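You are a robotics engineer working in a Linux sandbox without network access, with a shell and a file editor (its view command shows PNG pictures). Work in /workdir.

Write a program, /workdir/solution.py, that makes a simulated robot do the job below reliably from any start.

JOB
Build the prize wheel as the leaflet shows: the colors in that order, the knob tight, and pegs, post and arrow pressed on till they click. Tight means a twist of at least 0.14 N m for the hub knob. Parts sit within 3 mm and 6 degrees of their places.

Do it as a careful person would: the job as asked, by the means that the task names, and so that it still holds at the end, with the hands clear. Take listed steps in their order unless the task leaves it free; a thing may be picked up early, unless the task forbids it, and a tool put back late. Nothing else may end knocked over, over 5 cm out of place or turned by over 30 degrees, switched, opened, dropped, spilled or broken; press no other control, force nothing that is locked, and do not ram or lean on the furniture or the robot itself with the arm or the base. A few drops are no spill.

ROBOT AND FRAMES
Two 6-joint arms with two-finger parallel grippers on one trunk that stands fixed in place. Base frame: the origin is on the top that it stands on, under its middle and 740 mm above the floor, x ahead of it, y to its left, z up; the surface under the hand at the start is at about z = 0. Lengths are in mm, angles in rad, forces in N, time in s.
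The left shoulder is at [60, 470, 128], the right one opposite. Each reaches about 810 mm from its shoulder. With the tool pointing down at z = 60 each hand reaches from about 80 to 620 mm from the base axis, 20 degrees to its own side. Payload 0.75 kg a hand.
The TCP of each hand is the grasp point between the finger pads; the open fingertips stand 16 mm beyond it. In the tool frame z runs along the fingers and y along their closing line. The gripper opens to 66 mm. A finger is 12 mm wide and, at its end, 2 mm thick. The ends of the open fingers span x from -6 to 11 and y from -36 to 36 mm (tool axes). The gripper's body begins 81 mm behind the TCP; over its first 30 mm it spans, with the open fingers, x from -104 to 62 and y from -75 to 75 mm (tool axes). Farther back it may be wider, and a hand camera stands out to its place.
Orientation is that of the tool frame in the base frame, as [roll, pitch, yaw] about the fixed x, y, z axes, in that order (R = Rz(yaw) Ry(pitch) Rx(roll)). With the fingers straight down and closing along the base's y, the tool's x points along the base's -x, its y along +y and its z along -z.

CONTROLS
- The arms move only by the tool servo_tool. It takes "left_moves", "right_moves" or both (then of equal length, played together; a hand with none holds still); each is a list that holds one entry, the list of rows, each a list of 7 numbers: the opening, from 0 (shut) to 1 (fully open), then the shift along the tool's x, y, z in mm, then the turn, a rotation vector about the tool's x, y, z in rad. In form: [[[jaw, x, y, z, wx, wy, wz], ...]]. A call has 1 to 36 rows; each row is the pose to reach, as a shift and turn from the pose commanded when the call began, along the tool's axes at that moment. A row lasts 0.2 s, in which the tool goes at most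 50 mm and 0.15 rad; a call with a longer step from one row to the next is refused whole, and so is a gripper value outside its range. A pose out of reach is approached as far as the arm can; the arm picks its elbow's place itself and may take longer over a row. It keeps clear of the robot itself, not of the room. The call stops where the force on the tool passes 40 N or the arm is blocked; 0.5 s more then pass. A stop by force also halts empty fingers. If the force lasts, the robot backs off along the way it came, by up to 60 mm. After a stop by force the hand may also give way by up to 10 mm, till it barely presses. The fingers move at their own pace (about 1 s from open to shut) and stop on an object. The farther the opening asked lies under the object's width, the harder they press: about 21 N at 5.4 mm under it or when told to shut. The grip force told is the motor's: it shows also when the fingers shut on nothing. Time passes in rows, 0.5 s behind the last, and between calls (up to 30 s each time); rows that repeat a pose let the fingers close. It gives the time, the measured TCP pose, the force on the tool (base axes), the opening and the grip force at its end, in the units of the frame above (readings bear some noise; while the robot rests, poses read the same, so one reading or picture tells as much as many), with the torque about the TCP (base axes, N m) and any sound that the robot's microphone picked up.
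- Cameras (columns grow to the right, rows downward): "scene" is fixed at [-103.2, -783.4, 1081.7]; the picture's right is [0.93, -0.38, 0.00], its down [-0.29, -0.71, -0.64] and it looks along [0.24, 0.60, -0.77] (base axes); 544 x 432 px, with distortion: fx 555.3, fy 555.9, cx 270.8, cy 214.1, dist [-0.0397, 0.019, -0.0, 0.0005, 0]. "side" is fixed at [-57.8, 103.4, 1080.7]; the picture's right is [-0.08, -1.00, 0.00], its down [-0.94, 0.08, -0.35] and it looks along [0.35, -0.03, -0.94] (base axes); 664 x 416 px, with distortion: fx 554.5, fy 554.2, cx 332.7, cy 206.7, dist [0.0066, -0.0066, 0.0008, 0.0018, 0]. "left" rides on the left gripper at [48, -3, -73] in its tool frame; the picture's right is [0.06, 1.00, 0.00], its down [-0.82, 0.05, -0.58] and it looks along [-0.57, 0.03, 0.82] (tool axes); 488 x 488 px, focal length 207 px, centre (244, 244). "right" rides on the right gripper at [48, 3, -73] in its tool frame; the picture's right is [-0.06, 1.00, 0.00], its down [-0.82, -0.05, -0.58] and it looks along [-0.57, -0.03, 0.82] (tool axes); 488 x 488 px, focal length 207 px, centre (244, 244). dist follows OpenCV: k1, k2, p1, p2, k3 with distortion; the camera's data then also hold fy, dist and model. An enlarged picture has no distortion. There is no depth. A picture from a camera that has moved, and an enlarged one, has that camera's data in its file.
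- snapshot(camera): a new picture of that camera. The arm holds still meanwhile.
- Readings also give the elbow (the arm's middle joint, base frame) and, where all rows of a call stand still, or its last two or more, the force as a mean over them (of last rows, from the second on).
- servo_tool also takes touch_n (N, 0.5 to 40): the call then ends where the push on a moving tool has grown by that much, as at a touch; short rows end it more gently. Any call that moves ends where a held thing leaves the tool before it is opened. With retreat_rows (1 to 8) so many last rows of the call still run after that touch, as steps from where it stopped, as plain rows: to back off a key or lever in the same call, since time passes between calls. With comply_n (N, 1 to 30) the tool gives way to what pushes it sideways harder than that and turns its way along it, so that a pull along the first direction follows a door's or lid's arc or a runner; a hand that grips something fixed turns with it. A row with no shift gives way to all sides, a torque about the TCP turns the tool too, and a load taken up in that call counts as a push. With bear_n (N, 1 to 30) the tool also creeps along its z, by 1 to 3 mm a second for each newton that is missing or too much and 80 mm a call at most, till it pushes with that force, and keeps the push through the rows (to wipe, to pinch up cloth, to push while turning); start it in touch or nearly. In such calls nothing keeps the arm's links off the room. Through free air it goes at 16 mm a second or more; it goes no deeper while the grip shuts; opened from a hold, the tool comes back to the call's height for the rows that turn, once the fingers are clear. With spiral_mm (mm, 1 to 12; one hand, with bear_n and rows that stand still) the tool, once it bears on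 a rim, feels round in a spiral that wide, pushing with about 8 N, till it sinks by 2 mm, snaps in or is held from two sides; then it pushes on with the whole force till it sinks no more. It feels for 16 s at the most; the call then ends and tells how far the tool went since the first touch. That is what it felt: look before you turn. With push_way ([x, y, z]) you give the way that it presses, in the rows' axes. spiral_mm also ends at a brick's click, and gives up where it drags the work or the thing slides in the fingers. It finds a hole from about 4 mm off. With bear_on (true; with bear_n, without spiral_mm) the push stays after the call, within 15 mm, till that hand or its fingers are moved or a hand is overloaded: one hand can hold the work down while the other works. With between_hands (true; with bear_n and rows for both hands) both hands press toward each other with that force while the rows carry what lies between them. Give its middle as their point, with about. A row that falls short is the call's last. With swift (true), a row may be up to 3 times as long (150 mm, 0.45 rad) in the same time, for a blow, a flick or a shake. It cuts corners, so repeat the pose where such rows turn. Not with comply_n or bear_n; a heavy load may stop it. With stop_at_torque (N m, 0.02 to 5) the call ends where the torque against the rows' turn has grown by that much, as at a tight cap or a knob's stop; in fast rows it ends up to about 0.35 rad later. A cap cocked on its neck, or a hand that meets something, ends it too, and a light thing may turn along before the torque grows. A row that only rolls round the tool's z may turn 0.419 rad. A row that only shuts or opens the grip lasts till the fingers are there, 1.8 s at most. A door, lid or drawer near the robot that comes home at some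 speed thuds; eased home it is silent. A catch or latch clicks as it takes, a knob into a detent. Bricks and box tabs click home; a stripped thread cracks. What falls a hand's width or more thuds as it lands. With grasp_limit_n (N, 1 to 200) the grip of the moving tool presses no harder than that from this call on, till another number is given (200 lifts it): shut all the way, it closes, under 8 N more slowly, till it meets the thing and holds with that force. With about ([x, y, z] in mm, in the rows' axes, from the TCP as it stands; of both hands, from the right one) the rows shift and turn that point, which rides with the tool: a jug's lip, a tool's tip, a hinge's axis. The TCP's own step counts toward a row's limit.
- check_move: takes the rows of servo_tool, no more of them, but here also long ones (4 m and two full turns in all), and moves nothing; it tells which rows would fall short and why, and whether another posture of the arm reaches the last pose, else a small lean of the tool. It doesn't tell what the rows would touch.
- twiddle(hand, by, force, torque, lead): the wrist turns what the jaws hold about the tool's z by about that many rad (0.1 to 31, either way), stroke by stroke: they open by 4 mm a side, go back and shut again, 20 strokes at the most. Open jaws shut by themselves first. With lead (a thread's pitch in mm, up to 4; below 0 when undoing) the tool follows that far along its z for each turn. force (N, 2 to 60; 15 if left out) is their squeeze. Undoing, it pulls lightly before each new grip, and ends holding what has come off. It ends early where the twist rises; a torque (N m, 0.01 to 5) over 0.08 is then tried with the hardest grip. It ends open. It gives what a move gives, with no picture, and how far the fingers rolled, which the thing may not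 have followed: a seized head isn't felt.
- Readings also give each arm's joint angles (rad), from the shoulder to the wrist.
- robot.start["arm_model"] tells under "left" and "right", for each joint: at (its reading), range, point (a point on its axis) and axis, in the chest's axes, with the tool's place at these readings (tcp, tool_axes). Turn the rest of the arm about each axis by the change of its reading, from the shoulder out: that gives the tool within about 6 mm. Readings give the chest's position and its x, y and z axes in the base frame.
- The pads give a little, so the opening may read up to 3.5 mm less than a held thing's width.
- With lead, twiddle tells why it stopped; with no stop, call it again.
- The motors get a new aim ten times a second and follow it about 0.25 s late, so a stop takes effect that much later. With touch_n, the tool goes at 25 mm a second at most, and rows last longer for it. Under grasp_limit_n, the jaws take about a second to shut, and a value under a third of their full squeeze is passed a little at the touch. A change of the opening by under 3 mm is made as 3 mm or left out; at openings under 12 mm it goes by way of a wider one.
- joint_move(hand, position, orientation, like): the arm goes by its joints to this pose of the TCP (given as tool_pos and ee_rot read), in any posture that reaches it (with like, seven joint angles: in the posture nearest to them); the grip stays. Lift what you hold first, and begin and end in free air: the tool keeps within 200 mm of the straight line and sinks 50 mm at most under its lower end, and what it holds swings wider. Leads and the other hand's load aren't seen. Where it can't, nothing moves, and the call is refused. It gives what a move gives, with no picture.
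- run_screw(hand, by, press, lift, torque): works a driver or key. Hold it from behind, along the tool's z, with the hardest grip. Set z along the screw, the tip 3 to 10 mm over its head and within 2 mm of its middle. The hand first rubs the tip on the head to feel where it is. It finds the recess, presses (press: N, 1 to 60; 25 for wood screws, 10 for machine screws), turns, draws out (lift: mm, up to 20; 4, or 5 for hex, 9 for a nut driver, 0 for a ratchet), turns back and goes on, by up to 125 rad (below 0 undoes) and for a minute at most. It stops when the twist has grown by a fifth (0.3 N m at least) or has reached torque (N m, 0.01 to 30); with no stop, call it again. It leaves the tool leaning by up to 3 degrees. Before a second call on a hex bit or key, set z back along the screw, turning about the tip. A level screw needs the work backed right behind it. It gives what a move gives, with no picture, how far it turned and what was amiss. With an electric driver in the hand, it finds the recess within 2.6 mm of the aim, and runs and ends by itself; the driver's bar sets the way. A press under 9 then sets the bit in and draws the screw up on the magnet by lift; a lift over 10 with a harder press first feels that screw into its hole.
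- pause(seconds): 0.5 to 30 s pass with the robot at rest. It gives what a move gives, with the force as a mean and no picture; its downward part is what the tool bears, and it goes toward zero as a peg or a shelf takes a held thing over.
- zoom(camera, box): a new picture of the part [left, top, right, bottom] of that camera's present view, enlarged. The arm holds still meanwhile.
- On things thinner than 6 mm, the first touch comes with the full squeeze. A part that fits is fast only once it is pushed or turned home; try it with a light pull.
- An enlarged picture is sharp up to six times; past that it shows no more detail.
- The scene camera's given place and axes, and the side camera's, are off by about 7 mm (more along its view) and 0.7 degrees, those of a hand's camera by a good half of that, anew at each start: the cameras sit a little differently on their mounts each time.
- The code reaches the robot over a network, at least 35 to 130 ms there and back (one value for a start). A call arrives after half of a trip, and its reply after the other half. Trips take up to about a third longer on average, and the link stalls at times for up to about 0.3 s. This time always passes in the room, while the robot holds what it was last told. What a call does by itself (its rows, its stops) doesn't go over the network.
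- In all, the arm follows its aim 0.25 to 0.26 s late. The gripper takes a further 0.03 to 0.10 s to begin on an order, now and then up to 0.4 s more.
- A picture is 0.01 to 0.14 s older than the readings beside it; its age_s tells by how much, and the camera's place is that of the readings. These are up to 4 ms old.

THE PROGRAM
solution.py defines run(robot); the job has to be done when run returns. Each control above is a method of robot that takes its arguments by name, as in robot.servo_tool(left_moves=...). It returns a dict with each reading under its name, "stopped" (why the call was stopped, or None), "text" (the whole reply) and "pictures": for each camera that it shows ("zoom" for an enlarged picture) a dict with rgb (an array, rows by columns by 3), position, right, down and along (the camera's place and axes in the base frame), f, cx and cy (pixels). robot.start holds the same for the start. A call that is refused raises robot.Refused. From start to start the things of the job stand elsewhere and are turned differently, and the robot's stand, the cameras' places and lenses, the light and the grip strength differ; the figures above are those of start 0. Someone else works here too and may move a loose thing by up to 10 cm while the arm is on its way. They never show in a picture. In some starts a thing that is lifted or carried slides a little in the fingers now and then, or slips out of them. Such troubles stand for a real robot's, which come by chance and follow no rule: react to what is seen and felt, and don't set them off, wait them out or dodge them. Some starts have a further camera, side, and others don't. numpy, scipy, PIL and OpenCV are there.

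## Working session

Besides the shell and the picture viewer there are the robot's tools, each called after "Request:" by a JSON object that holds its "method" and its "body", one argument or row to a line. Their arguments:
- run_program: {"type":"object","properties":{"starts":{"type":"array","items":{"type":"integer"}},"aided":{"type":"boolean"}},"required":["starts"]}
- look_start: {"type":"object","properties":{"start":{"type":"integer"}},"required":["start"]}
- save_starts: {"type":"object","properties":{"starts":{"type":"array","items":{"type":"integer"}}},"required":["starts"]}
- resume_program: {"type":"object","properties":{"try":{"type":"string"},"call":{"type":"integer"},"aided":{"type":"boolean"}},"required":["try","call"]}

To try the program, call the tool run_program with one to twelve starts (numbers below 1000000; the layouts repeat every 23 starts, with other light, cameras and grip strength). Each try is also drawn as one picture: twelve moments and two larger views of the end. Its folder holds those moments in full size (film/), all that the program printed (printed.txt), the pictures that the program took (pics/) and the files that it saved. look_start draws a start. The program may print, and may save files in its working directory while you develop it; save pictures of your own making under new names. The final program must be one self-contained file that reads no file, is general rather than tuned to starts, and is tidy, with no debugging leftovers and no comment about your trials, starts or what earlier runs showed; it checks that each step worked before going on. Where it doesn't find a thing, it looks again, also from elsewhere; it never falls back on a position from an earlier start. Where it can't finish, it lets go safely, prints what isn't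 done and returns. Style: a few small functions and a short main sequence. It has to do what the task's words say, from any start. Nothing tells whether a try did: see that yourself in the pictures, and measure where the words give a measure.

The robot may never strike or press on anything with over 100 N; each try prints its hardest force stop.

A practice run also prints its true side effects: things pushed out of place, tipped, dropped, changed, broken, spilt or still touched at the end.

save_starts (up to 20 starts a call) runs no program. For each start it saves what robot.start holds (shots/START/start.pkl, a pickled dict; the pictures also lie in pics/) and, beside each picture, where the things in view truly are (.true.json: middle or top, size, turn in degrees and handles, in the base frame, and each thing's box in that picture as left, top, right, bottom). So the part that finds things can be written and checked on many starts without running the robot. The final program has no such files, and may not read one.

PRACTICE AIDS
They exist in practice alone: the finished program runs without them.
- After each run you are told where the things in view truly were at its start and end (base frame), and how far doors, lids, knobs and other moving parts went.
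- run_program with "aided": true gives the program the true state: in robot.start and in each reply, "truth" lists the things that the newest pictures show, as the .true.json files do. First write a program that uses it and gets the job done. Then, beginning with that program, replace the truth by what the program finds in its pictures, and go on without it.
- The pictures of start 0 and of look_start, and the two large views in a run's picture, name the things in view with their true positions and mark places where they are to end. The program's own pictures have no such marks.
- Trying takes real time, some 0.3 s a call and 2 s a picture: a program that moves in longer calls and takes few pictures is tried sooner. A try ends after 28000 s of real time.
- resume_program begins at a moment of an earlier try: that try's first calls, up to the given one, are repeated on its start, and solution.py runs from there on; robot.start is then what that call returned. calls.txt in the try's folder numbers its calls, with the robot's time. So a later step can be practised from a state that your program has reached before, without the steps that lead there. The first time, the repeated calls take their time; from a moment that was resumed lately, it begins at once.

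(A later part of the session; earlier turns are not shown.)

```bash
cd /workdir && cat src/f_find.py src/g_room.py
```

```text
# ---------------------------------------------------------------- finding things on the table

HUES = {"red": 357, "orange": 22, "yellow": 47, "green": 138, "blue": 218, "purple": 268}
PINK, BRASS = 338, 40
TABLE = np.array([[-70.0, -650], [720, 650]])
MAST = [Prism(circle(54), 0, 70), Prism(circle(36), 70, 150), Prism(circle(22), 150, 900)]
ARM_FOOT = [Prism(circle(104), 0, 30), Prism(circle(80), 30, 150), Prism(circle(50), 150, 300)]
WALL = [Prism(box(20, 1500, (790, 0)), 0, 900)]
FIXTURES = [(MAST + WALL, np.eye(4)), *((ARM_FOOT, flat(*shoulder(name)[:2])) for name in SIDE)]
# how a kind lies on the table, the height of its outline, the period of its turn, the step in which to try it
OUTLINES = {"base": (np.eye(4), PLATE_TOP, 2 * np.pi, 0.07), "disc": (np.eye(4), RIM_TOP, SIXTH, 0.07),
            "wedge": (np.eye(4), 14, 2 * np.pi, 0.15), "arrow": (np.eye(4), 9, 2 * np.pi, 0.15),
            "knob": (np.eye(4), 20, 1, 1), "bearing": (np.eye(4), 12, 1, 1),
            "peg": (LYING, 6.5, np.pi, 0.27), "post": (np.eye(4), 54.5, np.pi, 0.27)}


class Thing:
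    """A part. Once it is mounted on a parent, its place counts in that parent's frame."""

    def __init__(self, kind, where):
        self.kind, self.shape, self.place = kind, SHAPES[kind], where
        self.rest = OUTLINES[kind][0] if kind in OUTLINES else np.eye(4)
        self.parent = self.colour = self.hue = None

    def __str__(self):
        return f"{self.colour} {self.kind}" if self.colour else self.kind

    @property
    def pose(self):
        return self.parent.pose @ self.place if self.parent else self.place

    @pose.setter
    def pose(self, where):
        self.place = inv(self.parent.pose) @ where if self.parent else where

    @property
    def levelled(self):
        """Its pose, set truly on the table."""
        where = self.pose @ inv(self.rest)
        return flat(*where[:2, 3], yaw_of(where)) @ self.rest

    @property
    def solid(self):
        return self.shape, self.pose

    @property
    def middle(self):
        return apply(self.pose, extent(self.kind)[0])


def extent(kind):
    """The middle of a kind's shape, and its length from corner to corner."""
    points = np.concatenate([prism.points for prism in SHAPES[kind]])
    return (points.min(0) + points.max(0)) / 2, norm(points.max(0) - points.min(0))


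def hue_gap(hue, other):
    return abs(wrap(hue - other, 360))


def tint(views, thing):
    """The hue, saturation and brightness of a thing, as medians over the views."""
    prism = thing.shape[0]
    points = prism.points if thing.kind == "peg" else prism.points[len(prism.corners):]
    points = apply(thing.pose, np.concatenate([points.mean(0) + (points - points.mean(0)) * k for k in (0.6, 0.75)]))
    colours = np.concatenate([view.colours(points) for view in views] + [np.zeros((1, 3))])
    return cv2.cvtColor(np.median(colours, 0).astype(np.float32)[None, None] / 255, cv2.COLOR_RGB2HSV)[0, 0]


def looks_right(views, thing):
    hue, saturation, value = tint(views, thing)
    thing.hue = hue
    return {"wedge": saturation > (0.5 if hue_gap(hue, 35) < 25 else 0.2), "arrow": hue_gap(hue, PINK) < 16 and saturation > 0.35,
            "peg": hue_gap(hue, BRASS) < 14 and saturation > 0.62, "knob": value < 0.45 and saturation < 0.5,
            "base": value < 0.6 and saturation < 0.4}.get(thing.kind, saturation < 0.55)


def name_colours(wedges):
    misses = [[hue_gap(wedge.hue, hue) ** 2 for hue in HUES.values()] for wedge in wedges]
    for row, column in zip(*optimize.linear_sum_assignment(misses)):
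        wedges[row].colour = list(HUES)[column]


def near(views, point, most=4):
    """The closest views that show a point."""
    shown = [view for view in views if view.sees(point[None])[0] and norm(point - view.eye) < 2.2 * view.eye[2] + 60]
    return sorted(shown, key=lambda view: norm(point - view.eye) / view.focal)[:most]


def edge_map(views, solids, grid, cell):
    """The views' edges on a level grid, outside the known solids: strength and doubled direction, as a complex number."""
    total, cover = np.zeros(grid.shape[:2], np.complex64), np.zeros(grid.shape[:2], np.float32)
    for view in views:
        mask = view.free.copy()
        for shape, where in solids:
            for prism in shape:
                view.cover(mask, apply(where, prism.points), 2)
        pixels, distance = view.pixel(grid), norm(grid - view.eye)
        seen = cv2.erode(view.sample(mask, pixels, cv2.BORDER_CONSTANT), np.ones((3, 3))) * (distance < 2.2 * view.eye[2] + 60)
        level = cv2.GaussianBlur(view.sample(view.smooth, pixels), (0, 0), 0.7)
        tensor = ((cv2.Sobel(level, -1, 0, 1) + 1j * cv2.Sobel(level, -1, 1, 0)) ** 2).sum(2) / 64
        floor = (7 * np.minimum(cell * view.focal / distance, 1.5)) ** 2
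        weight = seen * (300 / distance) ** 3
        total += tensor / (abs(tensor) + floor) * weight
        cover += weight
    return total / (cover + 0.05)


def likely_places(views, kind, solids, area, count, cell):
    """The poses in an area where the outline of a kind matches the views' edges best."""
    rest, height, period, step = OUTLINES[kind]
    grid = np.stack([*np.meshgrid(*(np.arange(a, b, cell) for a, b in area.T), indexing="ij")], -1)
    grid = np.insert(grid, 2, height, -1).astype(np.float32)
    edges = edge_map(views, solids, grid, cell)
    parts = [cv2.GaussianBlur(np.ascontiguousarray(part), (0, 0), 0.8) for part in (edges.real, edges.imag)]
    points, ways = (np.concatenate(a) for a in zip(*(p.edges(apply(inv(rest), Z * 3000), cell / 2) for p in SHAPES[kind])))
    points, ways = apply(rest, points), ways @ rest[:3, :3].T
    keep = (abs(points[:, 2] - height) < 5) & (norm(ways[:, :2]) > 0.3)
    points, ways, half = points[keep, :2], ways[keep, :2], int(norm(points[:, :2]).max() / cell) + 2
    yaws, scores = np.arange(0, period, step), []
    for yaw in yaws:
        kernel = np.zeros((2 * half + 1,) * 2, np.complex64)
        across = turned(ways, yaw + np.pi / 2) @ [1, 1j]
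        np.add.at(kernel, tuple((turned(points, yaw) / cell + half).round().astype(int).T), (across / abs(across)) ** 2)
        scores.append(sum(cv2.filter2D(part, -1, np.ascontiguousarray(k), borderType=cv2.BORDER_CONSTANT)
                          for part, k in zip(parts, (kernel.real, kernel.imag))).astype(np.float16))
    best, which = np.max(scores, 0).astype(np.float32), np.argmax(scores, 0)
    peaks = np.argwhere((best == ndimage.maximum_filter(best, int(14 / cell) | 1)) & (best > 0.12 * len(points)))
    peaks = sorted(map(tuple, peaks), key=lambda peak: -best[peak])[:count]
    return [flat(*grid[peak][:2], yaws[which[peak]]) @ rest for peak in peaks]


def settle_on_table(views, kind, guess, solids, slack=(3, 3, 0.3, 0.002, 0.002, 0.15), reach=3):
    """The best fit of a kind near a guess; a peg or a base is also tried the other way round."""
    middle = apply(guess, (0, 0, 11 * (kind == "peg")))
    ways = [guess] + [pose(middle, Z * np.pi) @ pose(-middle) @ guess] * (kind in ("peg", "base"))
    solids = [solid for solid in solids if norm(solid[1][:2, 3] - middle[:2]) < 260]
    return max((fit_part(views, kind, way, slack, reach, solids) for way in ways), key=lambda found: found.score)


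def search(views, kind, solids, count=1, area=TABLE, least=0.6):
    """Up to count things of a kind that the views show apart from the known solids, the surest first."""
    found = []
    for guess in likely_places(views, kind, solids, area, 2 * count + 6, 3.0 if kind in ("base", "disc") else 1.5):
        thing = Thing(kind, guess)
        close = near(views, thing.middle)
        if close and looks_right(close, thing):
            result = settle_on_table(close, kind, guess, solids)
            thing.pose, thing.share = result.pose, result.share
            if result.share > least and result.count >= 12:
                found.append(thing)
    kept = []
    for thing in sorted(found, key=lambda thing: -thing.share):
        if all(norm(thing.middle - other.middle) > 12 for other in kept):
            kept.append(thing)
    return kept[:count]


def colour_wheels(view):
    """Rings of six patches of the wedges' colours in a picture, each as the patches' pixels by colour."""
    hue, saturation, value = cv2.split(cv2.cvtColor(view.rgb.astype(np.float32) / 255, cv2.COLOR_RGB2HSV))
    nearest = np.argmin([hue_gap(hue, h) for h in HUES.values()], 0)
    patches = []
    for k, colour in enumerate(HUES):
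        vivid = (saturation > (0.62 if colour in ("orange", "yellow") else 0.35)) & (value > 0.15) & (view.free > 0)
        mask = cv2.morphologyEx((vivid & (nearest == k)).astype(np.uint8), cv2.MORPH_OPEN, np.ones((3, 3)))
        _, _, stats, centres = cv2.connectedComponentsWithStats(mask)
        patches.append(centres[1:][stats[1:, 4] > 15] + 0.5)
    for seed in patches[3] if all(map(len, patches)) else ():
        spots = np.tile(seed, (6, 1))
        for _ in range(2):
            spots = np.array([found[norm(found - spots.mean(0)).argmin()] for found in patches])
        order = np.argsort(np.arctan2(*(spots - spots.mean(0)).T[::-1]))
        wheel = spots[order] - spots.mean(0)
        if norm(wheel + np.roll(wheel, 3, 0)).max() < 0.3 * norm(wheel).mean():
            yield {list(HUES)[k]: spots[k] for k in order}


def find_leaflet(views):
    """The leaflet, and the angle of each colour on its wheel "from above", counted from the side of the arrow."""
    centre = np.array([48.0, -90, 0])
    options = []
    for view in views:
        for wheel in colour_wheels(view):
            pixels = np.array(list(wheel.values()))
            spot = view.on_level(pixels.mean(0), apply(LEANING, centre)[2])
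            rays = view.on_level(pixels, 0) - view.eye
            for yaw in np.arange(-0.8, 0.81, 0.04):
                sheet = flat(0, 0, yaw) @ LEANING
                sheet[:3, 3] = spot - sheet[:3, :3] @ centre
                hits = view.eye + rays * ((spot - view.eye) @ sheet[:3, 2] / (rays @ sheet[:3, 2]))[:, None]
                spokes = (apply(inv(sheet), hits) - centre) @ [1j, -1, 0]
                options.append((abs(spokes - 20 * np.exp(1j * (wrap(-np.angle(spokes) + SIXTH / 2, SIXTH) + np.angle(spokes)))).mean(),
                                sheet, dict(zip(wheel, np.angle(spokes)))))
    for miss, sheet, angles in sorted(options, key=lambda option: option[0])[:12:3]:
        result = fit(near(views, apply(sheet, (100, 0, 0)), 8), SHAPES["leaflet"], sheet, (12, 12, 1, 0.003, 0.003, 0.1), 25)
        if miss < 2.5 and result.share > 0.6:
            return Thing("leaflet", result.pose), angles
    return None, None


# ---------------------------------------------------------------- keeping the arms clear

def surface(low, high, step=14):
    """Points on the faces of a box."""
    axes = [np.linspace(a, b, int((b - a) / step) + 2) for a, b in zip(low, high)]
    grid = np.stack(np.meshgrid(*axes), -1).reshape(-1, 3)
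    return grid[(np.isclose(grid, low) | np.isclose(grid, high)).any(1)]


def finger_skin():
    sections, points = np.array(FINGER)[::-1], []
    for z in 16 - np.linspace(0, 97 ** 0.7, 24) ** (1 / 0.7):
        x0, x1, y0, y1 = (np.interp(z, sections[:, 0], column) for column in sections.T[1:])
        points += [(x, y, z) for x in np.linspace(x0, x1, 9) for y in (y0, y1)]
    return np.array(points)


def leaflet_steps(width):
    return [Prism(box(10, width, (x, 0)), -3, 0) for x in range(5, 301, 10)]


SKIN = finger_skin()
BODY = np.concatenate([surface((-25, -76, -111), (25, 76, -81)), surface((-104, -40, -111), (0, 40, -81)),
                       surface((-135, -40, -165), (0, 40, -111)), surface((25, -22, -100), (68, 22, -60)),
                       surface((-32, -36, -230), (32, 36, -111))])
EASY = np.array([[-2.6, -1.5, 0.26, -2.0, 0.3, -2.9], [2.6, 1.17, 2.95, 2.0, 2.12, 2.9]])
SAFE_HEIGHT = 110.0


def finger_points(opening):
    half = SKIN + Y * opening / 2
    return np.r_[half, half * (1, -1, 1)]


def strain(q):
    """A cost for joint angles near their limits or a stretched posture; infinite beyond."""
    spare = -1 if q is None else np.minimum(q - EASY[0], (EASY[1] - q) * (1, 3, 1, 1, 1.5, 1))
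    return np.inf if np.min(spare) < 0 else 3 * np.clip(0.45 - spare, 0, None).sum() + 0.3 * abs(q[3]) + 0.1 * abs(q[5])


def within_reach(arm, tool):
    """The joint angles for a pose, drawn toward the shoulder as far as needed; and by how much."""
    inward = (shoulder(arm.name) - apply(tool, -Z * HAND)) * (1, 1, 0)
    for pull in range(0, 160, 6):
        q = arm.model.joints(pose(inward / norm(inward) * pull) @ tool)
        if q is not None and q[2] > EASY[0, 2]:
            return q, pull
    return None, 0


def column(arm, tool, step=12):
    """The joint angles on the way up from a pose, till the hand and its load are at a safe height."""
    lowest = apply(tool, np.r_[finger_points(OPEN), BODY, arm.load])[:, 2].min()
    height = max(SAFE_HEIGHT - lowest, 1)
    return [within_reach(arm, raised(tool, height * share))[0] for share in eased(int(height / step) + 2)]


class Room:
    """The heights of all that stands on the table, grown sideways by several margins."""

    CORNER, SIZE = np.array([-350, -850]), (1250, 1700)

    def __init__(self, solids):
        pieces = [apply(where, prism.points) for shape, where in solids for prism in shape if prism.hides]
        self.heights = np.zeros(self.SIZE, np.int16)
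        for points in sorted(pieces, key=lambda points: points[:, 2].max()):
            hull = cv2.convexHull((points[:, :2] - self.CORNER)[:, ::-1].round().astype(np.int32))
            cv2.fillConvexPoly(self.heights, hull, int(round(points[:, 2].max())))
        self.grown = {margin: cv2.dilate(self.heights, np.ones((2 * margin + 1,) * 2)) for margin in (0, 3, 7, 18)}

    def cells(self, points):
        return tuple(np.clip((points[:, :2] - self.CORNER).round().astype(int), 0, np.array(self.SIZE) - 1).T)

    def spare(self, points, margin):
        return (points[:, 2] - self.grown[margin][self.cells(points)]).min()

    def cost(self, arm, q, opening, passing=False):
        """What speaks against a posture; infinite where the arm would touch something."""
        if strain(q) == np.inf and not (passing and q is not None):
            return np.inf
        tool = arm.model.tool(q)
        elbow = apply(pose(shoulder(arm.name), Z * q[0]) @ pose(turn=Y * q[1]), UPPER)
        body = np.r_[apply(tool, BODY), np.linspace(apply(tool, -Z * HAND), elbow, 12) - Z * 35]
        fingers = apply(tool, np.r_[finger_points(opening), arm.load] if passing else finger_points(opening))
        if self.spare(fingers, 0) < 0.5 or self.spare(body, 7) < 4:
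            return np.inf
        cost = 1.0 * (self.spare(body, 18) < 12)
        if passing:
            return cost + 2.0 * (self.spare(fingers, 18) < 12)
        return cost + strain(q) + 2.0 * (self.spare(fingers, 3) < 0.5) + 0.5 * (self.spare(fingers, 7) < 0.5)

    def approach_cost(self, arm, tool, opening, rise):
        """The cost of a pose that is approached from above, in a straight line over the last so many mm."""
        cost = self.cost(arm, arm.model.joints(tool), opening)
        if cost < np.inf and strain(arm.model.joints(raised(tool, SAFE_HEIGHT))) == np.inf:
            cost += 0.3 * strain(arm.model.joints(raised(tool, rise)))
            if cost < np.inf:
                cost += 0.3 * max(self.cost(arm, q, opening) for q in column(arm, tool, step=30))
        return cost

    def route(self, arm, start, end):
        """The best path of joint angles between two postures at a safe height."""
        def drawn_in(q):
            tool = arm.model.tool(q)
            wrist = (apply(tool, -Z * HAND) - shoulder(arm.name)) * (1, 1, 0)
            return arm.model.joints(pose(wrist * (290 / norm(wrist) - 1) + Z * 30) @ tool)

        first, last, middle = drawn_in(start), drawn_in(end), (start + end) / 2 - np.eye(6)[1] * 0.15
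        best = np.inf, None
        for vias in ([], [middle], [first], [last], [first, last]):
            stops = [start, *(via for via in vias if via is not None), end]
            path = [q for a, b in zip(stops, stops[1:]) for q in joint_line(arm.name, a, b, 30)]
            cost = sum(self.cost(arm, q, arm.width, True) for q in path[1:-1]) + 0.5 * len(vias)
            best = min(best, (cost, path), key=lambda option: option[0])
            if cost < 1.5:
                break
        if best[0] == np.inf:
            raise Trouble(f"no free way for the {arm.name} arm")
        return best[1]

    def free_spots(self, radius):
        """Places on the table with so much free room around them."""
        room = cv2.distanceTransform((self.heights == 0).astype(np.uint8), cv2.DIST_L2, 3)
        spots = np.array([(x, y) for x in range(60, 480, 15) for y in range(-420, 421, 15)])
        spare = room[self.cells(spots)] - radius
        return spots[spare > 0], spare[spare > 0]
```

```bash
cd /workdir && cat src/h_plan.py src/i_bench.py
```

```text
# ---------------------------------------------------------------- choosing an arm and a grip

TURNS = np.arange(24) * np.pi / 12
TILTS = (0, 0.25, -0.25, 0.5, -0.5, 0.75, -0.75)
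TIPS = np.array([3.5, 0, 16])
# how far above its seat a part first meets what it goes on, and how far the fingers open beyond it to let go
ENTRY = {"bearing": 55, "disc": 43, "knob": 12, "wedge": 4.5, "peg": 10.3, "post": 14.7, "arrow": 8}
LEEWAY = 7.0


class Grip:
    """The tool's pose on a part, from where the lowest fingertip goes. A grip that is not final only serves to move the part."""

    def __init__(self, spot, yaw, width, tilt, roll=0.0, cost=0.0, final=True):
        rise = 4.8 * abs(np.sin(tilt)) + (width + LEEWAY) / 2 * abs(np.sin(roll))
        self.tool = spot @ pose(Z * rise, Z * yaw) @ DOWN @ pose(turn=X * roll) @ pose(turn=Y * tilt) @ pose(-TIPS)
        self.width, self.cost, self.final = width, cost + 6 * abs(roll), final

    def opening(self, leeway=LEEWAY):
        return min(self.width + leeway, OPEN)


def upright_grips(spot, sides, tilts=TILTS, rolls=(0,), final=True):
    return [Grip(pose(spot), yaw, width, tilt, roll, 3 * abs(tilt), final and not roll)
            for yaw, width in sides for tilt in tilts for roll in rolls]


def slanted_grips(spot, width, rolls):
    """Grips on a thing that lies on its side. Taken aslant from its top end, it can be stood up; best with the camera above."""
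    return [Grip(spot, yaw, width, tilt * side, roll, 3 * abs(tilt - 0.7) + 0.5 * (side < 0) if tilt > 0.5 else abs(tilt),
                 tilt > 0.5 and abs(roll) < 0.25)
            for yaw, side in ((0, 1), (np.pi, -1)) for tilt in (0.7, 0.61, 0.52, 0.3, 0, -0.3, -0.6) for roll in rolls]


ROUND = {width: [(yaw, width) for yaw in TURNS] for width in (13, 30, 32, 33)}
ACROSS = [(np.pi / 2, 51), (-np.pi / 2, 51)]
GRIPS = {"bearing": upright_grips(Z * 2, ROUND[32]),
         "disc": upright_grips(Z * 12, ROUND[30]),
         "knob": [Grip(flat(0, 0, yaw, 3) @ pose(-X * TIPS[0]), yaw=0, width=33, tilt=0) for yaw in TURNS] +
                 upright_grips(Z * 3, ROUND[33][::2], TILTS[1:], final=False),
         "wedge": upright_grips(Z * 6.5, ACROSS, np.arange(-3, 4) * 0.2) +
                  [grip for y in (-9, 0, 9) for grip in upright_grips((0, y, 1.5), ACROSS, TILTS, (-0.15, 0, 0.15), False)],
         "peg": slanted_grips(inv(LYING) @ pose((1.5, 0, 1.2)), 13, (0, 0.17, -0.17, 0.34, -0.34)),
         "post": upright_grips(Z * 28, [(k * np.pi / 2, (13.8, 19.3)[k % 2]) for k in range(4)]),
         "arrow": upright_grips(Z * 2.5, [(0, 15.7), (np.pi, 15.7)], TILTS, (0, 0.2, -0.2))}


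def hold_cost(room, arm, where, grip, leeway, rise):
    tool = where @ grip.tool
    return room.approach_cost(arm, tool, grip.opening(leeway), rise) if tool[2, 2] < -0.4 else np.inf


def options(room, holds, places, leeway, rise):
    """For each arm and grip that can hold a thing at one of the places: the least cost, and that place."""
    found, known = {}, {}
    for (arm, grip), where in itertools.product(holds, places):
        key = arm.name, grip.width, (np.round(where @ grip.tool, 2) + 0.0).tobytes()
        if key not in known:
            known[key] = hold_cost(room, arm, where, grip, leeway, rise)
        if known[key] < found.get((arm, grip), (np.inf,))[0]:
            found[arm, grip] = known[key], where
    return found


def stopover(room, thing, firsts, seconds):
    """The best way to set a thing down on the table, so that it can be taken up again: cost, arm, grip and place."""
    spots, spare = room.free_spots(extent(thing.kind)[1] / 2 + 8)
    firsts, seconds = (sorted(costs, key=costs.get)[:8] for costs in (firsts, seconds))
    shoulders = {arm.name: shoulder(arm.name)[:2] for arm, _ in firsts + seconds}.values()
    far = np.max([abs(norm(spots - at) - 380) for at in shoulders], 0)
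    chosen, best = [], (np.inf,) * 4
    for spot in spots[np.argsort(np.clip(far, 130, None) - 2 * np.clip(spare, 0, 25))]:
        if all(norm(spot - other) > 35 for other in chosen) and len(chosen) < (6 if best[0] < np.inf else 30):
            chosen.append(spot)
            for yaw in TURNS[::2]:
                where = flat(*spot, yaw) @ OUTLINES[thing.kind][0] @ pose(-extent(thing.kind)[0] * (1, 1, 0))
                down, up = ([(hold_cost(room, *key[:1], where, key[1], LEEWAY, 25) + key[1].cost + rank / 8, *key) for rank, key in enumerate(keys)]
                            for keys in (firsts, seconds))
                first = min(down, key=lambda option: option[0])
                best = min(best, (first[0] + min(option[0] for option in up), *first[1:], where), key=lambda option: option[0])
    return best


def plan(room, arms, thing, seats, shunned=()):
    """The arm and grip to take a thing with, where to bring it, and whether that is one of its seats."""
    holds = list(itertools.product(arms, GRIPS[thing.kind]))
    picks = options(room, holds, [thing.pose], LEEWAY, 25)
    holds = [(arm, grip) for arm, grip in holds if grip.final and ((arm, grip) in picks or grip.cost < 1)]
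    places = options(room, holds, seats, LEEWAY - 2, ENTRY[thing.kind] + 12)
    firsts = {key: cost + key[1].cost + 3 * shunned.count(key) for key, (cost, _) in picks.items()}
    seconds = {key: cost + key[1].cost + 3 * shunned.count(key) for key, (cost, _) in places.items()}
    if not firsts or not seconds:
        raise Trouble(f"no hand can {'mount' if firsts else 'take'} the {thing}")
    direct = {key: picks[key][0] + seconds[key] for key in seconds if key in picks}
    best = min(direct, key=direct.get, default=None)
    bound = min(firsts.values()) + min(seconds.values()) + 4
    if best is None or direct[best] > bound:
        cost, arm, grip, where = stopover(room, thing, firsts, seconds)
        if cost < np.inf and (best is None or direct[best] > bound + cost / 2):
            dbg('plan relay', thing, arm.name, GRIPS[thing.kind].index(grip), round(cost, 1), where[:2, 3], best and round(direct[best], 1))  #D
            return arm, grip, where, False
    if best is None:
        raise Trouble(f"no way to bring the {thing} to its seat")
    dbg('plan', thing, best[0].name, GRIPS[thing.kind].index(best[1]), round(picks[best][0], 1), round(seconds[best], 1))  #D
    return *best, places[best][1], True


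# ---------------------------------------------------------------- the two arms and what they know of the table

class Bench:
    def __init__(self, robot):
        self.arms = [Arm(robot, name) for name in SIDE]
        self.things, self.views, self.colours = [], [], None
        self.leaflet = leaflet_steps(700), flat(500, 0) @ LEANING

    def all(self, kind):
        return [thing for thing in self.things if thing.kind == kind]

    def solids(self, *without):
        without += tuple(arm.held for arm in self.arms)
        return FIXTURES + [thing.solid for thing in self.things if thing not in without]

    def room(self, *without):
        return Room(self.solids(*without) + [self.leaflet])

    def move(self, arm, tool):
        """Brings a hand up, and over to the safe height above a pose."""
        up, end = column(arm, arm.model.tool(arm.goal)), column(arm, tool)[-1]
        if up[-1] is None or end is None:
            raise Trouble(f"a place is out of the {arm.name} arm's reach")
        arm.play(up + self.room().route(arm, up[-1], end))

    def park(self, arm):
        rest = flat(290, 430 * SIDE[arm.name], 0, 240) @ DOWN
        if norm(gap(arm.tool, rest)[:3]) > 40:
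            self.move(arm, rest)

    def travel(self, arm, tool):
        for other in self.arms:
            if other is not arm:
                self.park(other)
        self.move(arm, tool)

    def view(self, arm, target, distance=330, yaw=0.0, tilt=0.0, roll=0.0):
        """A picture of a point from above, or from as near to that as the arm can get; None where it can't."""
        target, room, best = np.array(target, float), self.room(), (np.inf, None)
        heading = np.arctan2(*(target - shoulder(arm.name))[1::-1])
        for extra, lean in itertools.product((0, 30, 60), np.arange(-0.8, 0.7, 0.2)):
            tool = pose(turn=Z * (heading + yaw)) @ DOWN @ pose(turn=Y * (tilt + lean)) @ pose(turn=X * roll)
            tool[:3, 3] = target - tool[:3, :3] @ (CAMERA[arm.name][:3, 3] + (distance + extra) * np.array([-0.13, 0, 0.99]))
            if apply(tool, np.r_[BODY, [TIPS]])[:, 2].min() > SAFE_HEIGHT:
                cost = room.cost(arm, arm.model.joints(tool), OPEN) + 2.5 * abs(lean) + extra / 40
                best = min(best, (cost, tool), key=lambda option: option[0])
        if best[1] is not None:
            arm.jaw = OPEN
            self.travel(arm, best[1])
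            return arm.look()


# ---------------------------------------------------------------- getting to know the table

SURVEY = [(330, 420), (540, 400), (520, 130), (310, 150), (340, 20), (90, 60), (110, 280)]
SECOND_SURVEY = [(230, 520), (430, 520), (600, 270), (420, 270), (480, 20), (200, 20), (210, 240), (20, 200), (30, 330)]
ANGLES = [(0, 0, 0.35), (1.2, 0, 0), (2.3, 0.3, -0.3), (0.3, -0.4, -0.35), (-1.2, 0, 0), (-2.3, 0.3, 0.3)]
PARTS = {"base": 1, "disc": 1, "wedge": 6, "arrow": 1, "knob": 1, "bearing": 1, "peg": 6, "post": 1}
ROUGH = (10, 10, 10, 0.05, 0.05, 0.05)


def survey(bench, spots, distance=330, yaw=0.0):
    views = [bench.view(arm, (x, y * SIDE[arm.name], 0), distance, yaw * SIDE[arm.name]) for arm in bench.arms for x, y in spots]
    return [view for view in views if view]


def rough_base(views):
    """The base as single views show it before the arms are calibrated: the views that agree, each with its fit."""
    found = []
    for view in views:
        guesses = [guess for guess in likely_places([view], "base", [], TABLE, 3, 5.0) if looks_right([view], Thing("base", guess))]
        fits = [settle_on_table([view], "base", guess, [], ROUGH, 20) for guess in guesses]
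        found += [(view, result) for result in fits if result.count > 60 and result.share > 0.65]

    def agreeing(result):
        return [(view, other) for view, other in found if (abs(gap(result.pose, other.pose)) < (60, 60, 50, 0.2, 0.2, 0.3)).all()]
    return max((agreeing(result) for _, result in found), key=lambda group: sum(result.count for _, result in group), default=[])


def refine(bench, sightings, things):
    """Adjusts the arms' models, the views and the things' places to sightings; returns the share of them that agree."""
    models = {arm.name: arm.model for arm in bench.arms}
    places = adjust(models, sightings, [thing.pose for thing in things])
    for thing, where in zip(things, places):
        thing.pose = where
    for view in bench.views:
        view.place(models[view.arm])
    dbg('refine', ' '.join('%s%d:%.0f' % (s.arm[0], s.key, norm(s.miss(models[s.arm], places[s.key]))) for s in sightings))  #D
    return np.mean([norm(s.miss(models[s.arm], places[s.key])) < 6 for s in sightings])


def calibrate(bench):
    """Learns where the hands and their cameras truly are, from many views of the large parts; tells if that worked."""
    found = rough_base(bench.views)
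    if not found:
        return False
    base = Thing("base", max(found, key=lambda pair: pair[1].count)[1].pose)
    bench.views += filter(None, [bench.view(arm, base.pose[:3, 3] * (1, 1, 0), 240, *angles) for arm in bench.arms for angles in ANGLES])
    found = rough_base(bench.views)
    if min(sum(view.arm == name for view, _ in found) for name in SIDE) < 3:
        return False
    refine(bench, [Sighting(view, 0, result) for view, result in found], [base])
    things = [base]
    for kind in ("disc", "wedge"):
        things += search(bench.views, kind, FIXTURES + [thing.solid for thing in things], PARTS[kind], least=0.4)
    for slack, reach in ((3, 5), (1.5, 2)):
        sightings = []
        for view, (key, thing) in itertools.product(bench.views, enumerate(things)):
            if norm(thing.middle - view.eye) < 480:
                result = fit_part([view], thing.kind, thing.pose, slack * np.array([1, 1, 1, 0.0033, 0.0033, 0.005]), reach)
                if result.count > (15 if thing.kind == "wedge" else 60) and result.share > 0.65:
                    sightings.append(Sighting(view, key, result))
        agreed = refine(bench, sightings, things) if sightings else 0
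    bench.things = [base]
    return agreed > 0.75


def find_parts(bench):
    """Adds the parts that the views show and that are not known yet; returns what is still missing."""
    if not bench.colours:
        leaflet, bench.colours = find_leaflet(bench.views)
        if leaflet:
            bench.leaflet = leaflet_steps(424), leaflet.pose
    board = SHAPES["leaflet"], bench.leaflet[1]
    for kind, count in PARTS.items():
        if len(bench.all(kind)) < count:
            bench.things += search(bench.views, kind, bench.solids() + [board], count - len(bench.all(kind)))
    name_colours(bench.all("wedge"))
    return [kind for kind, count in PARTS.items() if len(bench.all(kind)) < count] + ["leaflet"] * (not bench.colours)


def get_to_know(bench):
    for yaw in (0, 0.6, -0.6):
        bench.things, bench.views = [], survey(bench, SURVEY, 330, yaw)
        if calibrate(bench):
            break
    else:
        raise Trouble("the base was not found")
    missing = find_parts(bench)
    for yaw in (0.8, -0.8):
        if missing:
            dbg('missing', missing)  #D
            bench.views += survey(bench, SECOND_SURVEY, 260, yaw)
            missing = find_parts(bench)
    dbg(' '.join('%s(%d,%d)%.2f' % (t, *t.middle[:2], getattr(t, 'share', 0)) for t in bench.things), missing)  #D
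    return missing
```

```bash
cd /workdir && cat src/j_hands.py src/k_steps.py dev/tap.py dev/e13.py dev/e14.py dev/e15.py dev/e18.py dev/e19.py sub.py
```

```text
# ---------------------------------------------------------------- looking closely

def hiders(bench, arm, thing, *without):
    """The solids that may hide a thing from a hand's camera."""
    others = [solid for solid in bench.solids(thing, *without)[len(FIXTURES):] if norm(solid[1][:2, 3] - thing.middle[:2]) < 220]
    return others + [(arm.held.shape, arm.tool @ arm.carried)] if arm.held else others


def examine(bench, arm, thing):
    """Corrects the place of a loose thing by a close picture; tells whether it is still there."""
    view = arm.look(thing.middle, extent(thing.kind)[1] + 20)
    slack = (4, 4, 0.4, 0.003, 0.003, 0.001 if thing.kind in ("knob", "bearing") else 0.2)
    result = settle_on_table([view], thing.kind, thing.levelled, hiders(bench, arm, thing), slack, 5)
    dbg('examine', thing, result.count, round(result.share, 2), gap(thing.pose, result.pose))  #D
    there = result.share > 0.45 and result.count > 20
    if there:
        thing.pose = result.pose
    return there


def find_again(bench, arm, thing):
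    """Looks for a thing that is not where it was, first nearby and then all over the table."""
    last, views = thing.middle * (1, 1, 0), []
    area = np.clip([last[:2] - 240, last[:2] + 240], *TABLE)
    looks = [(arm, last, 300, yaw) for yaw in (0, 1.4, -1.4)]
    looks += [(other, (x, y * SIDE[other.name], 0), 300) for other in bench.arms for x, y in SURVEY + SECOND_SURVEY]
    for count, look in enumerate(looks):
        views += filter(None, [bench.view(*look)])
        solids = bench.solids(thing) + [(SHAPES["leaflet"], bench.leaflet[1])]
        for found in search(views[-3:], thing.kind, solids, 1, area if count < 3 else TABLE):
            if thing.kind != "wedge" or hue_gap(found.hue, thing.hue) < 25:
                dbg('found again', thing, last, found.middle, found.share)  #D
                thing.pose = found.pose
                return
    raise Trouble(f"the {thing} is lost")


def check_hold(arm):
    """Measures how the held thing sits between the fingers."""
    thing, tool = arm.held, arm.tool
    guess = tool @ arm.carried
    view = arm.look(apply(guess, extent(thing.kind)[0]), extent(thing.kind)[1] + 14)
    result = fit_part([view], thing.kind, guess, (2.5, 0.6, 2.5, 0.025, 0.12, 0.04), 4, pivot=view.camera @ inv(arm.model.mount) @ pose(TIPS))
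    carried = arm.model.mount @ inv(view.camera) @ result.pose
    dbg('hold', thing, result.count, round(result.share, 2), gap(arm.carried, carried), arm.width)  #D
    if result.share < 0.35:
        raise Trouble(f"the {thing} sits badly in the hand")
    arm.carried = carried


def locate(bench, arm, thing, point, size, slack):
    """Corrects the place of the base or the mounted disc by a picture around a point; tells whether it was seen there."""
    base, view = bench.all("base")[0], arm.look(point, size)
    base.pose = base.levelled
    if thing.parent:
        thing.place = flat(*AXLE, yaw_of(thing.place), 30)
    riders = [rider for rider in bench.things if rider.parent is thing]
    result = fit_part([view], thing.kind, thing.pose, (slack, slack, 0.7, 0.005, 0.005, 0.01 * slack), 2 + 1.5 * slack,
                      hiders(bench, arm, thing, *riders), riders=[(rider.shape, rider.place) for rider in riders])
    dbg('locate', thing, result.count, round(result.share, 2), gap(thing.pose, result.pose), apply(result.pose @ inv(thing.pose), point) - point)  #D
    there = result.share > 0.5 and result.count > 20
    if there:
        base.pose = pose(gap(thing.pose, result.pose)[:3]) @ base.pose
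        thing.pose = result.pose
    return there


# ---------------------------------------------------------------- taking and placing

def come_down(arm, tool):
    arm.play(column(arm, tool, 10)[::-1] + [arm.model.joints(tool)])


def moved(before, after):
    step = gap(before, after)
    return norm(step[:3]) > 5 or norm(step[3:]) > 0.2


def take(bench, thing, seats, shunned):
    """Picks a thing up; returns the arm, where the thing is to go, and whether that is one of its seats."""
    for _ in range(6):
        planned = thing.pose
        arm, grip, target, final = plan(bench.room(thing), bench.arms, thing, seats, shunned)
        arm.jaw = OPEN
        bench.travel(arm, planned @ grip.tool)
        there = examine(bench, arm, thing)
        if there and not moved(planned, thing.pose):
            arm.grip(grip.opening())
            tool = thing.pose @ grip.tool
            top = max(apply(thing.pose, prism.points)[:, 2].max() for prism in thing.shape)
            come_down(arm, raised(tool, top + 10 - apply(tool, TIPS)[2]))
            there = examine(bench, arm, thing)
            if there and not moved(planned, thing.pose):
                break
        if not there:
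            find_again(bench, arm, thing)
    else:
        raise Trouble(f"the {thing} does not keep its place")
    shunned.append((arm, grip))
    arm.hover(thing.pose @ grip.tool, TIPS, 0.8)
    arm.sink(thing.pose @ grip.tool, TIPS)
    arm.grip(0)
    dbg('grip', arm.width, arm.reply[arm.name + '_grip_force'])  #D
    if abs(arm.width - grip.width + 1) > 4:
        arm.grip(grip.opening(12))
        raise Trouble(f"the fingers missed the {thing}")
    carried = inv(arm.tool) @ thing.pose
    arm.held, arm.carried = thing, pose(-Y * (carried @ grip.tool)[1, 3]) @ carried
    arm.play(column(arm, arm.model.tool(arm.goal), 8))
    check_hold(arm)
    shunned.pop()
    return arm, target, final


def let_go(arm, leeway):
    """Opens the fingers and lifts the hand."""
    thing, arm.held = arm.held, None
    arm.grip(arm.width + 2 + leeway)
    thing.pose = arm.tool @ arm.carried
    arm.play(column(arm, arm.model.tool(arm.goal), 8))


def set_down(bench, arm, where):
    thing = arm.held
    bench.travel(arm, where @ inv(arm.carried))
    check_hold(arm)
    tool = where @ inv(arm.carried)
    come_down(arm, raised(tool, 8))
    arm.glide(raised(tool, -1.5), 2.5)
    let_go(arm, 10)
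    thing.pose = where


def height_over(arm, seat):
    return apply(inv(seat), (arm.tool @ arm.carried)[:3, 3])[2]


def enter(bench, arm, parent, seat):
    """Brings the held thing over its seat and lowers it till it has gone in by a few mm."""
    thing, entry = arm.held, ENTRY[arm.held.kind]

    def tool(height):
        return raised(parent.pose @ seat, height) @ inv(arm.carried)

    bench.travel(arm, tool(entry))
    locate(bench, arm, parent, parent.middle, 330, 3)
    come_down(arm, tool(entry + 12))
    for miss in [(0, 0)] * 3 + list(ring(1.0, 5)):
        check_hold(arm)
        locate(bench, arm, parent, apply(parent.pose @ seat, Z * entry), 110, 1)
        arm.hover(pose((*miss, 0)) @ tool(entry), arm.carried[:3, 3], 0.45)
        for depth in (5, 4, 3):
            arm.dip(depth)
            dbg('dip', entry - height_over(arm, parent.pose @ seat), apply(inv(parent.pose @ seat), (arm.tool @ arm.carried)[:3, 3])[:2])  #D
            if height_over(arm, parent.pose @ seat) < entry - 2.5:
                return tool(0)
        arm.dip(-10)
        arm.glide(tool(entry + 12), 3)
    raise Trouble(f"the {thing} does not go in")


# ---------------------------------------------------------------- screwing the knob on

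THREAD, PITCH, STROKE = 7.4, 1.25, 2.8
# the wrist's torque when the knob is tight, with a margin for the joint's friction
TIGHT = 0.31


def regrip(arm, hub, knob):
    """Opens the fingers, turns the wrist back and shuts them deep on the knob."""
    arm.follow([arm.command()] * 2)
    arm.grip(46)
    arm.roll(-STROKE)
    tool = raised(hub, max(knob.thread, 0) + 16) @ DOWN
    arm.hover(raised(tool, -3.5) @ pose(turn=Z * turn_of(inv(tool) @ arm.tool)[2]), np.zeros(3), 0.8)
    arm.grip(0)


def stroke(arm, knob):
    """Turns the knob, pushing it down, till the wrist's end or till the fingers slip; tells whether it got tight."""
    slips = 0
    while arm.goal[5] < STROKE - 0.05 and slips < 3:
        step = min(1.4 if knob.thread > 1.2 else 0.15, STROKE - arm.goal[5])
        arm.roll(arm.goal[5] + step, 0.3, push=7)
        knob.thread -= PITCH * step / (2 * np.pi)
        twist = -forward(arm.name, arm.q)[:3, 2] @ arm.reply[arm.name + "_moment"]
        dbg('  roll', knob.thread, twist, arm.width, arm.tool[:3, 3]) if twist > 0.12 or arm.goal[5] > STROKE - 0.05 else 0  #D
        if arm.width < 28:
            raise Trouble("the knob slipped out of the fingers")
        if twist > TIGHT:
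            return True
        slips += twist > 0.17
    return False


def screw(arm, hub, knob):
    """Runs the held knob down its thread, stroke by stroke, till it is tight."""
    for _ in range(14):
        if stroke(arm, knob):
            return
        regrip(arm, hub, knob)
    raise Trouble("the knob does not get tight")


# ======== DEV HARNESS (not part of the final program)
import pickle, time, sys, base64, traceback
np.set_printoptions(precision=2, suppress=True, linewidth=200)
TAP=[None]
def dbg(*a):
    with open('dbg.txt','a') as f: print('%4d'%(TAP[0].calls if TAP[0] else 0),*[round(float(x),2) if isinstance(x,(float,np.floating)) else x for x in a],file=f)
class Tap:
    def __init__(s, robot, calls=0):
        s.robot, s.start, s.Refused, s.calls = robot, robot.start, robot.Refused, calls; TAP[0]=s
        s.f=open('log.pks','wb'); pickle.dump((calls,'start',{},robot.start),s.f)
    def __getattr__(s, k):
        if k.startswith('__'): raise AttributeError(k)
        def f(**a):
            s.calls+=1; r = getattr(s.robot, k)(**a); pickle.dump((s.calls,k,a,r if k in('zoom','snapshot') else {**r,'pictures':{}}),s.f); s.f.flush()
            extra=[l for l in r['text'].split('\n') if not l.startswith(('left','right','chest','clock','taken clock'))] if k not in('zoom','snapshot') else []
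            if extra: dbg('TEXT',k,' / '.join(extra)[:300])
            return r
        return f
_fit=fit
def fit(views,shape,guess,slack,reach,others=(),pivot=None):
    r=_fit(views,shape,guess,slack,reach,others,pivot)
    if len(views)==1 and views[0].focal>208 and TAP[0]:
        kind=lambda sh:next((k for k in SHAPES if SHAPES[k] is sh),None); v=views[0]
        if kind(shape) is None: return r
        with open('fits.pks','ab') as f: pickle.dump(dict(call=TAP[0].calls,kind=kind(shape),guess=guess,slack=slack,reach=reach,others=[(kind(s),w) for s,w in others],pivot=pivot,pose=r.pose,camera=v.camera,free=np.packbits(v.free),width=v.width),f)
    return r
def checkpoint(b,tag):
    ix=lambda t: None if t is None else b.things.index(t)
    st=dict(calls=TAP[0].calls,colours=b.colours,leaflet=b.leaflet[1],things=[{**{k:v for k,v in vars(t).items() if k!='shape'},'parent':ix(t.parent)} for t in b.things],
        arms=[{**{k:v for k,v in vars(a).items() if k not in('robot','model','reply')},'held':ix(a.held),'errors':a.model.errors,'longer':a.model.longer} for a in b.arms])
    pickle.dump(st,open('ck_%d.pkl'%TAP[0].calls,'wb')); dbg('CHECKPOINT',tag,'cpu %.0f'%time.process_time())
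def restore(robot,blob):
    st=pickle.loads(base64.b64decode(blob)); robot=Tap(robot,st['calls']); b=Bench.__new__(Bench)
    b.colours,b.leaflet,b.views=st['colours'],(leaflet_steps(424),st['leaflet']),[]
    b.things=[Thing(t['kind'],t['place']) for t in st['things']]; b.arms=[]
    for t,d in zip(b.things,st['things']): vars(t).update(d); t.parent=None if d['parent'] is None else b.things[d['parent']]
    for d in st['arms']:
        a=Arm.__new__(Arm); vars(a).update(d); a.robot=robot; a.model=Model(a.name); a.model.errors=d['errors']; a.model.longer=d.get('longer',1.5); a.held=None if d['held'] is None else b.things[d['held']]; a.reply=robot.start; b.arms.append(a)
    return b
def truth(arm,names):
    r=arm.reply; T=r['truth']; T=T['things'] if isinstance(T,dict) else T
    return [(t['name'],t['centre'],t['yaw'],t['tilt']) for t in T if any(n in t['name'] for n in names)]
def fetch(bench,t,parent,seats):
    while True:
        arm,target,final=take(bench,t,[parent.pose@s for s in seats],[])
        if final: return arm,inv(parent.pose)@target
        set_down(bench,arm,target)
def run(robot):
    bench=Bench(Tap(robot))
    get_to_know(bench); checkpoint(bench,'known')
    base=bench.all('base')[0]
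    for kind,seats in (('bearing',[flat(*AXLE,a,18) for a in TURNS]),('disc',[flat(*AXLE,a,30) for a in TURNS[::4]])):
        t=bench.all(kind)[0]
        while True:
            arm,target,final=take(bench,t,[base.pose@s for s in seats],[])
            if final: break
            set_down(bench,arm,target)
        seat=inv(base.pose)@target
        tool=enter(bench,arm,base,seat)
        arm.glide(raised(tool,-2),3); dbg('seated',height_over(arm,base.pose@seat),arm.reply[arm.name+'_force'])
        let_go(arm,8); t.parent=base; t.place=seat; arm.look(); checkpoint(bench,kind)
def go(bench):
    for arm in bench.arms:
        room=bench.room(); spots,spare=room.free_spots(40); s=shoulder(arm.name)[:2]; base=bench.all('base')[0]
        near_,far_=(spots[np.argmin(abs(norm(spots-s)-r)+0.3*abs(spots[:,1]))] for r in (330,520))
        for p,z,yaw,tilt,jaw in ((near_,0,0,0,39),(near_,0,0,0,0),(far_,0,0,0,39),(far_,0,2.5,0,39),(near_,0,0,0.5,20),(near_,0,0,-0.5,20),(apply(base.pose,(20,-40,0))[:2],18,0,0,20)):
            h=np.arctan2(*(p-s)[::-1]); T=flat(*p,h+yaw,z+8+4.8*abs(np.sin(tilt)))@DOWN@pose(turn=Y*tilt)@pose(-TIPS)
            if room.approach_cost(arm,T,jaw,20)==np.inf: dbg('skip',p,yaw,tilt); continue
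            arm.jaw=jaw; bench.travel(arm,T); come_down(arm,T); H=[]
            for d in (6,5,4):
                arm.dip(d); H.append(apply(arm.tool,finger_points(arm.width))[:,2].min()-z)
            dbg(arm.name,p,z,yaw,tilt,jaw,np.array(H),arm.reply[arm.name+'_force'][2])
            arm.dip(-12)
def fetch(bench,t,parent,seats):
    while True:
        arm,target,final=take(bench,t,[parent.pose@s for s in seats],[])
        if final: return arm,inv(parent.pose)@target
        set_down(bench,arm,target)
def go(bench):
    base=bench.all('base')[0]; t=bench.all('knob')[0]
    arm,seat=fetch(bench,t,base,[flat(*AXLE,a,61) for a in TURNS])
    tool=lambda h: raised(base.pose@seat,h)@inv(arm.carried)
    bench.travel(arm,tool(12)); locate(bench,arm,base,base.middle,330,3)
    come_down(arm,tool(26)); check_hold(arm); locate(bench,arm,base,apply(base.pose@seat,Z*8),110,1)
    arm.hover(tool(12),arm.carried[:3,3],0.45); checkpoint(bench,'hover')
    for d in (4,3,3,3):
        arm.dip(d); dbg('dip',apply(inv(base.pose@seat),(arm.tool@arm.carried)[:3,3]),arm.reply[arm.name+'_force'])
    check_hold(arm); checkpoint(bench,'touch')
    r=arm.note(arm.robot.twiddle(hand=arm.name,by=25,force=15,torque=0.2,lead=1.5))
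    dbg('twiddle',apply(inv(base.pose@seat),(arm.tool@arm.carried)[:3,3]),arm.reply[arm.name+'_force'],arm.width,r['text'][-900:])
    arm.look(apply(base.pose@seat,Z*8),110); checkpoint(bench,'twiddled')
def go(bench):
    arm=bench.arms[0]; base=bench.all('base')[0]; disc=bench.all('disc')[0]; knob=arm.held
    arm.relax(); knob.thread=THREAD; screw(arm,base.pose@flat(*AXLE,0,61),knob); arm.relax(); let_go(arm,10); knob.parent=base; knob.place=flat(*AXLE,0,61)
    dbg(truth(arm,['knob','base','disc'])); checkpoint(bench,'knob')
    for t in bench.all('wedge')[:2]:
        a=bench.colours[t.colour]-yaw_of(disc.place); a=a-wrap(a-SIXTH/2,SIXTH)
        arm,seat=fetch(bench,t,disc,[flat(0,0,a)@pose((85.3,0,7.5),Y*0.1)@pose(-X*25.5)])
        enter(bench,arm,disc,seat); arm.dip(3); dbg('down',height_over(arm,disc.pose@seat),arm.reply[arm.name+'_force']); arm.look(); checkpoint(bench,'in')
        let_go(arm,4); t.parent=disc; t.place=flat(0,0,a)@pose((59,0,7.5)); arm.look(t.middle,130)
        dbg(truth(arm,[t.colour,'base','disc'])); checkpoint(bench,'wedge')
def go(bench):
    base=bench.all('base')[0]; disc=bench.all('disc')[0]
    t=min(bench.all('peg'),key=lambda t:norm(t.middle[:2]-(373,215)))
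    k=np.argmin(abs(wrap(yaw_of(disc.place)+np.arange(6)*SIXTH-SIXTH)))
    arm,seat=fetch(bench,t,disc,[flat(*STUDS[k],a,12) for a in TURNS]); checkpoint(bench,'held')
    enter(bench,arm,disc,seat)
    for d in (3,3,3):
        arm.dip(d); dbg('down',height_over(arm,disc.pose@seat),arm.reply[arm.name+'_force'])
    check_hold(arm); checkpoint(bench,'in')
    let_go(arm,8); t.parent=disc; t.place=seat; arm.look(t.middle,60)
    dbg(truth(arm,['peg','base','disc'])); checkpoint(bench,'peg')
def sub(path, old, new):
    s=open(path).read(); assert s.count(old)==1,(path,old,s.count(old)); open(path,'w').write(s.replace(old,new))
def cut(path, start, end, new):
    s=open(path).read(); a=s.index(start); b=s.index(end,a+1) if end else len(s); open(path,'w').write(s[:a]+new+s[b:])
```

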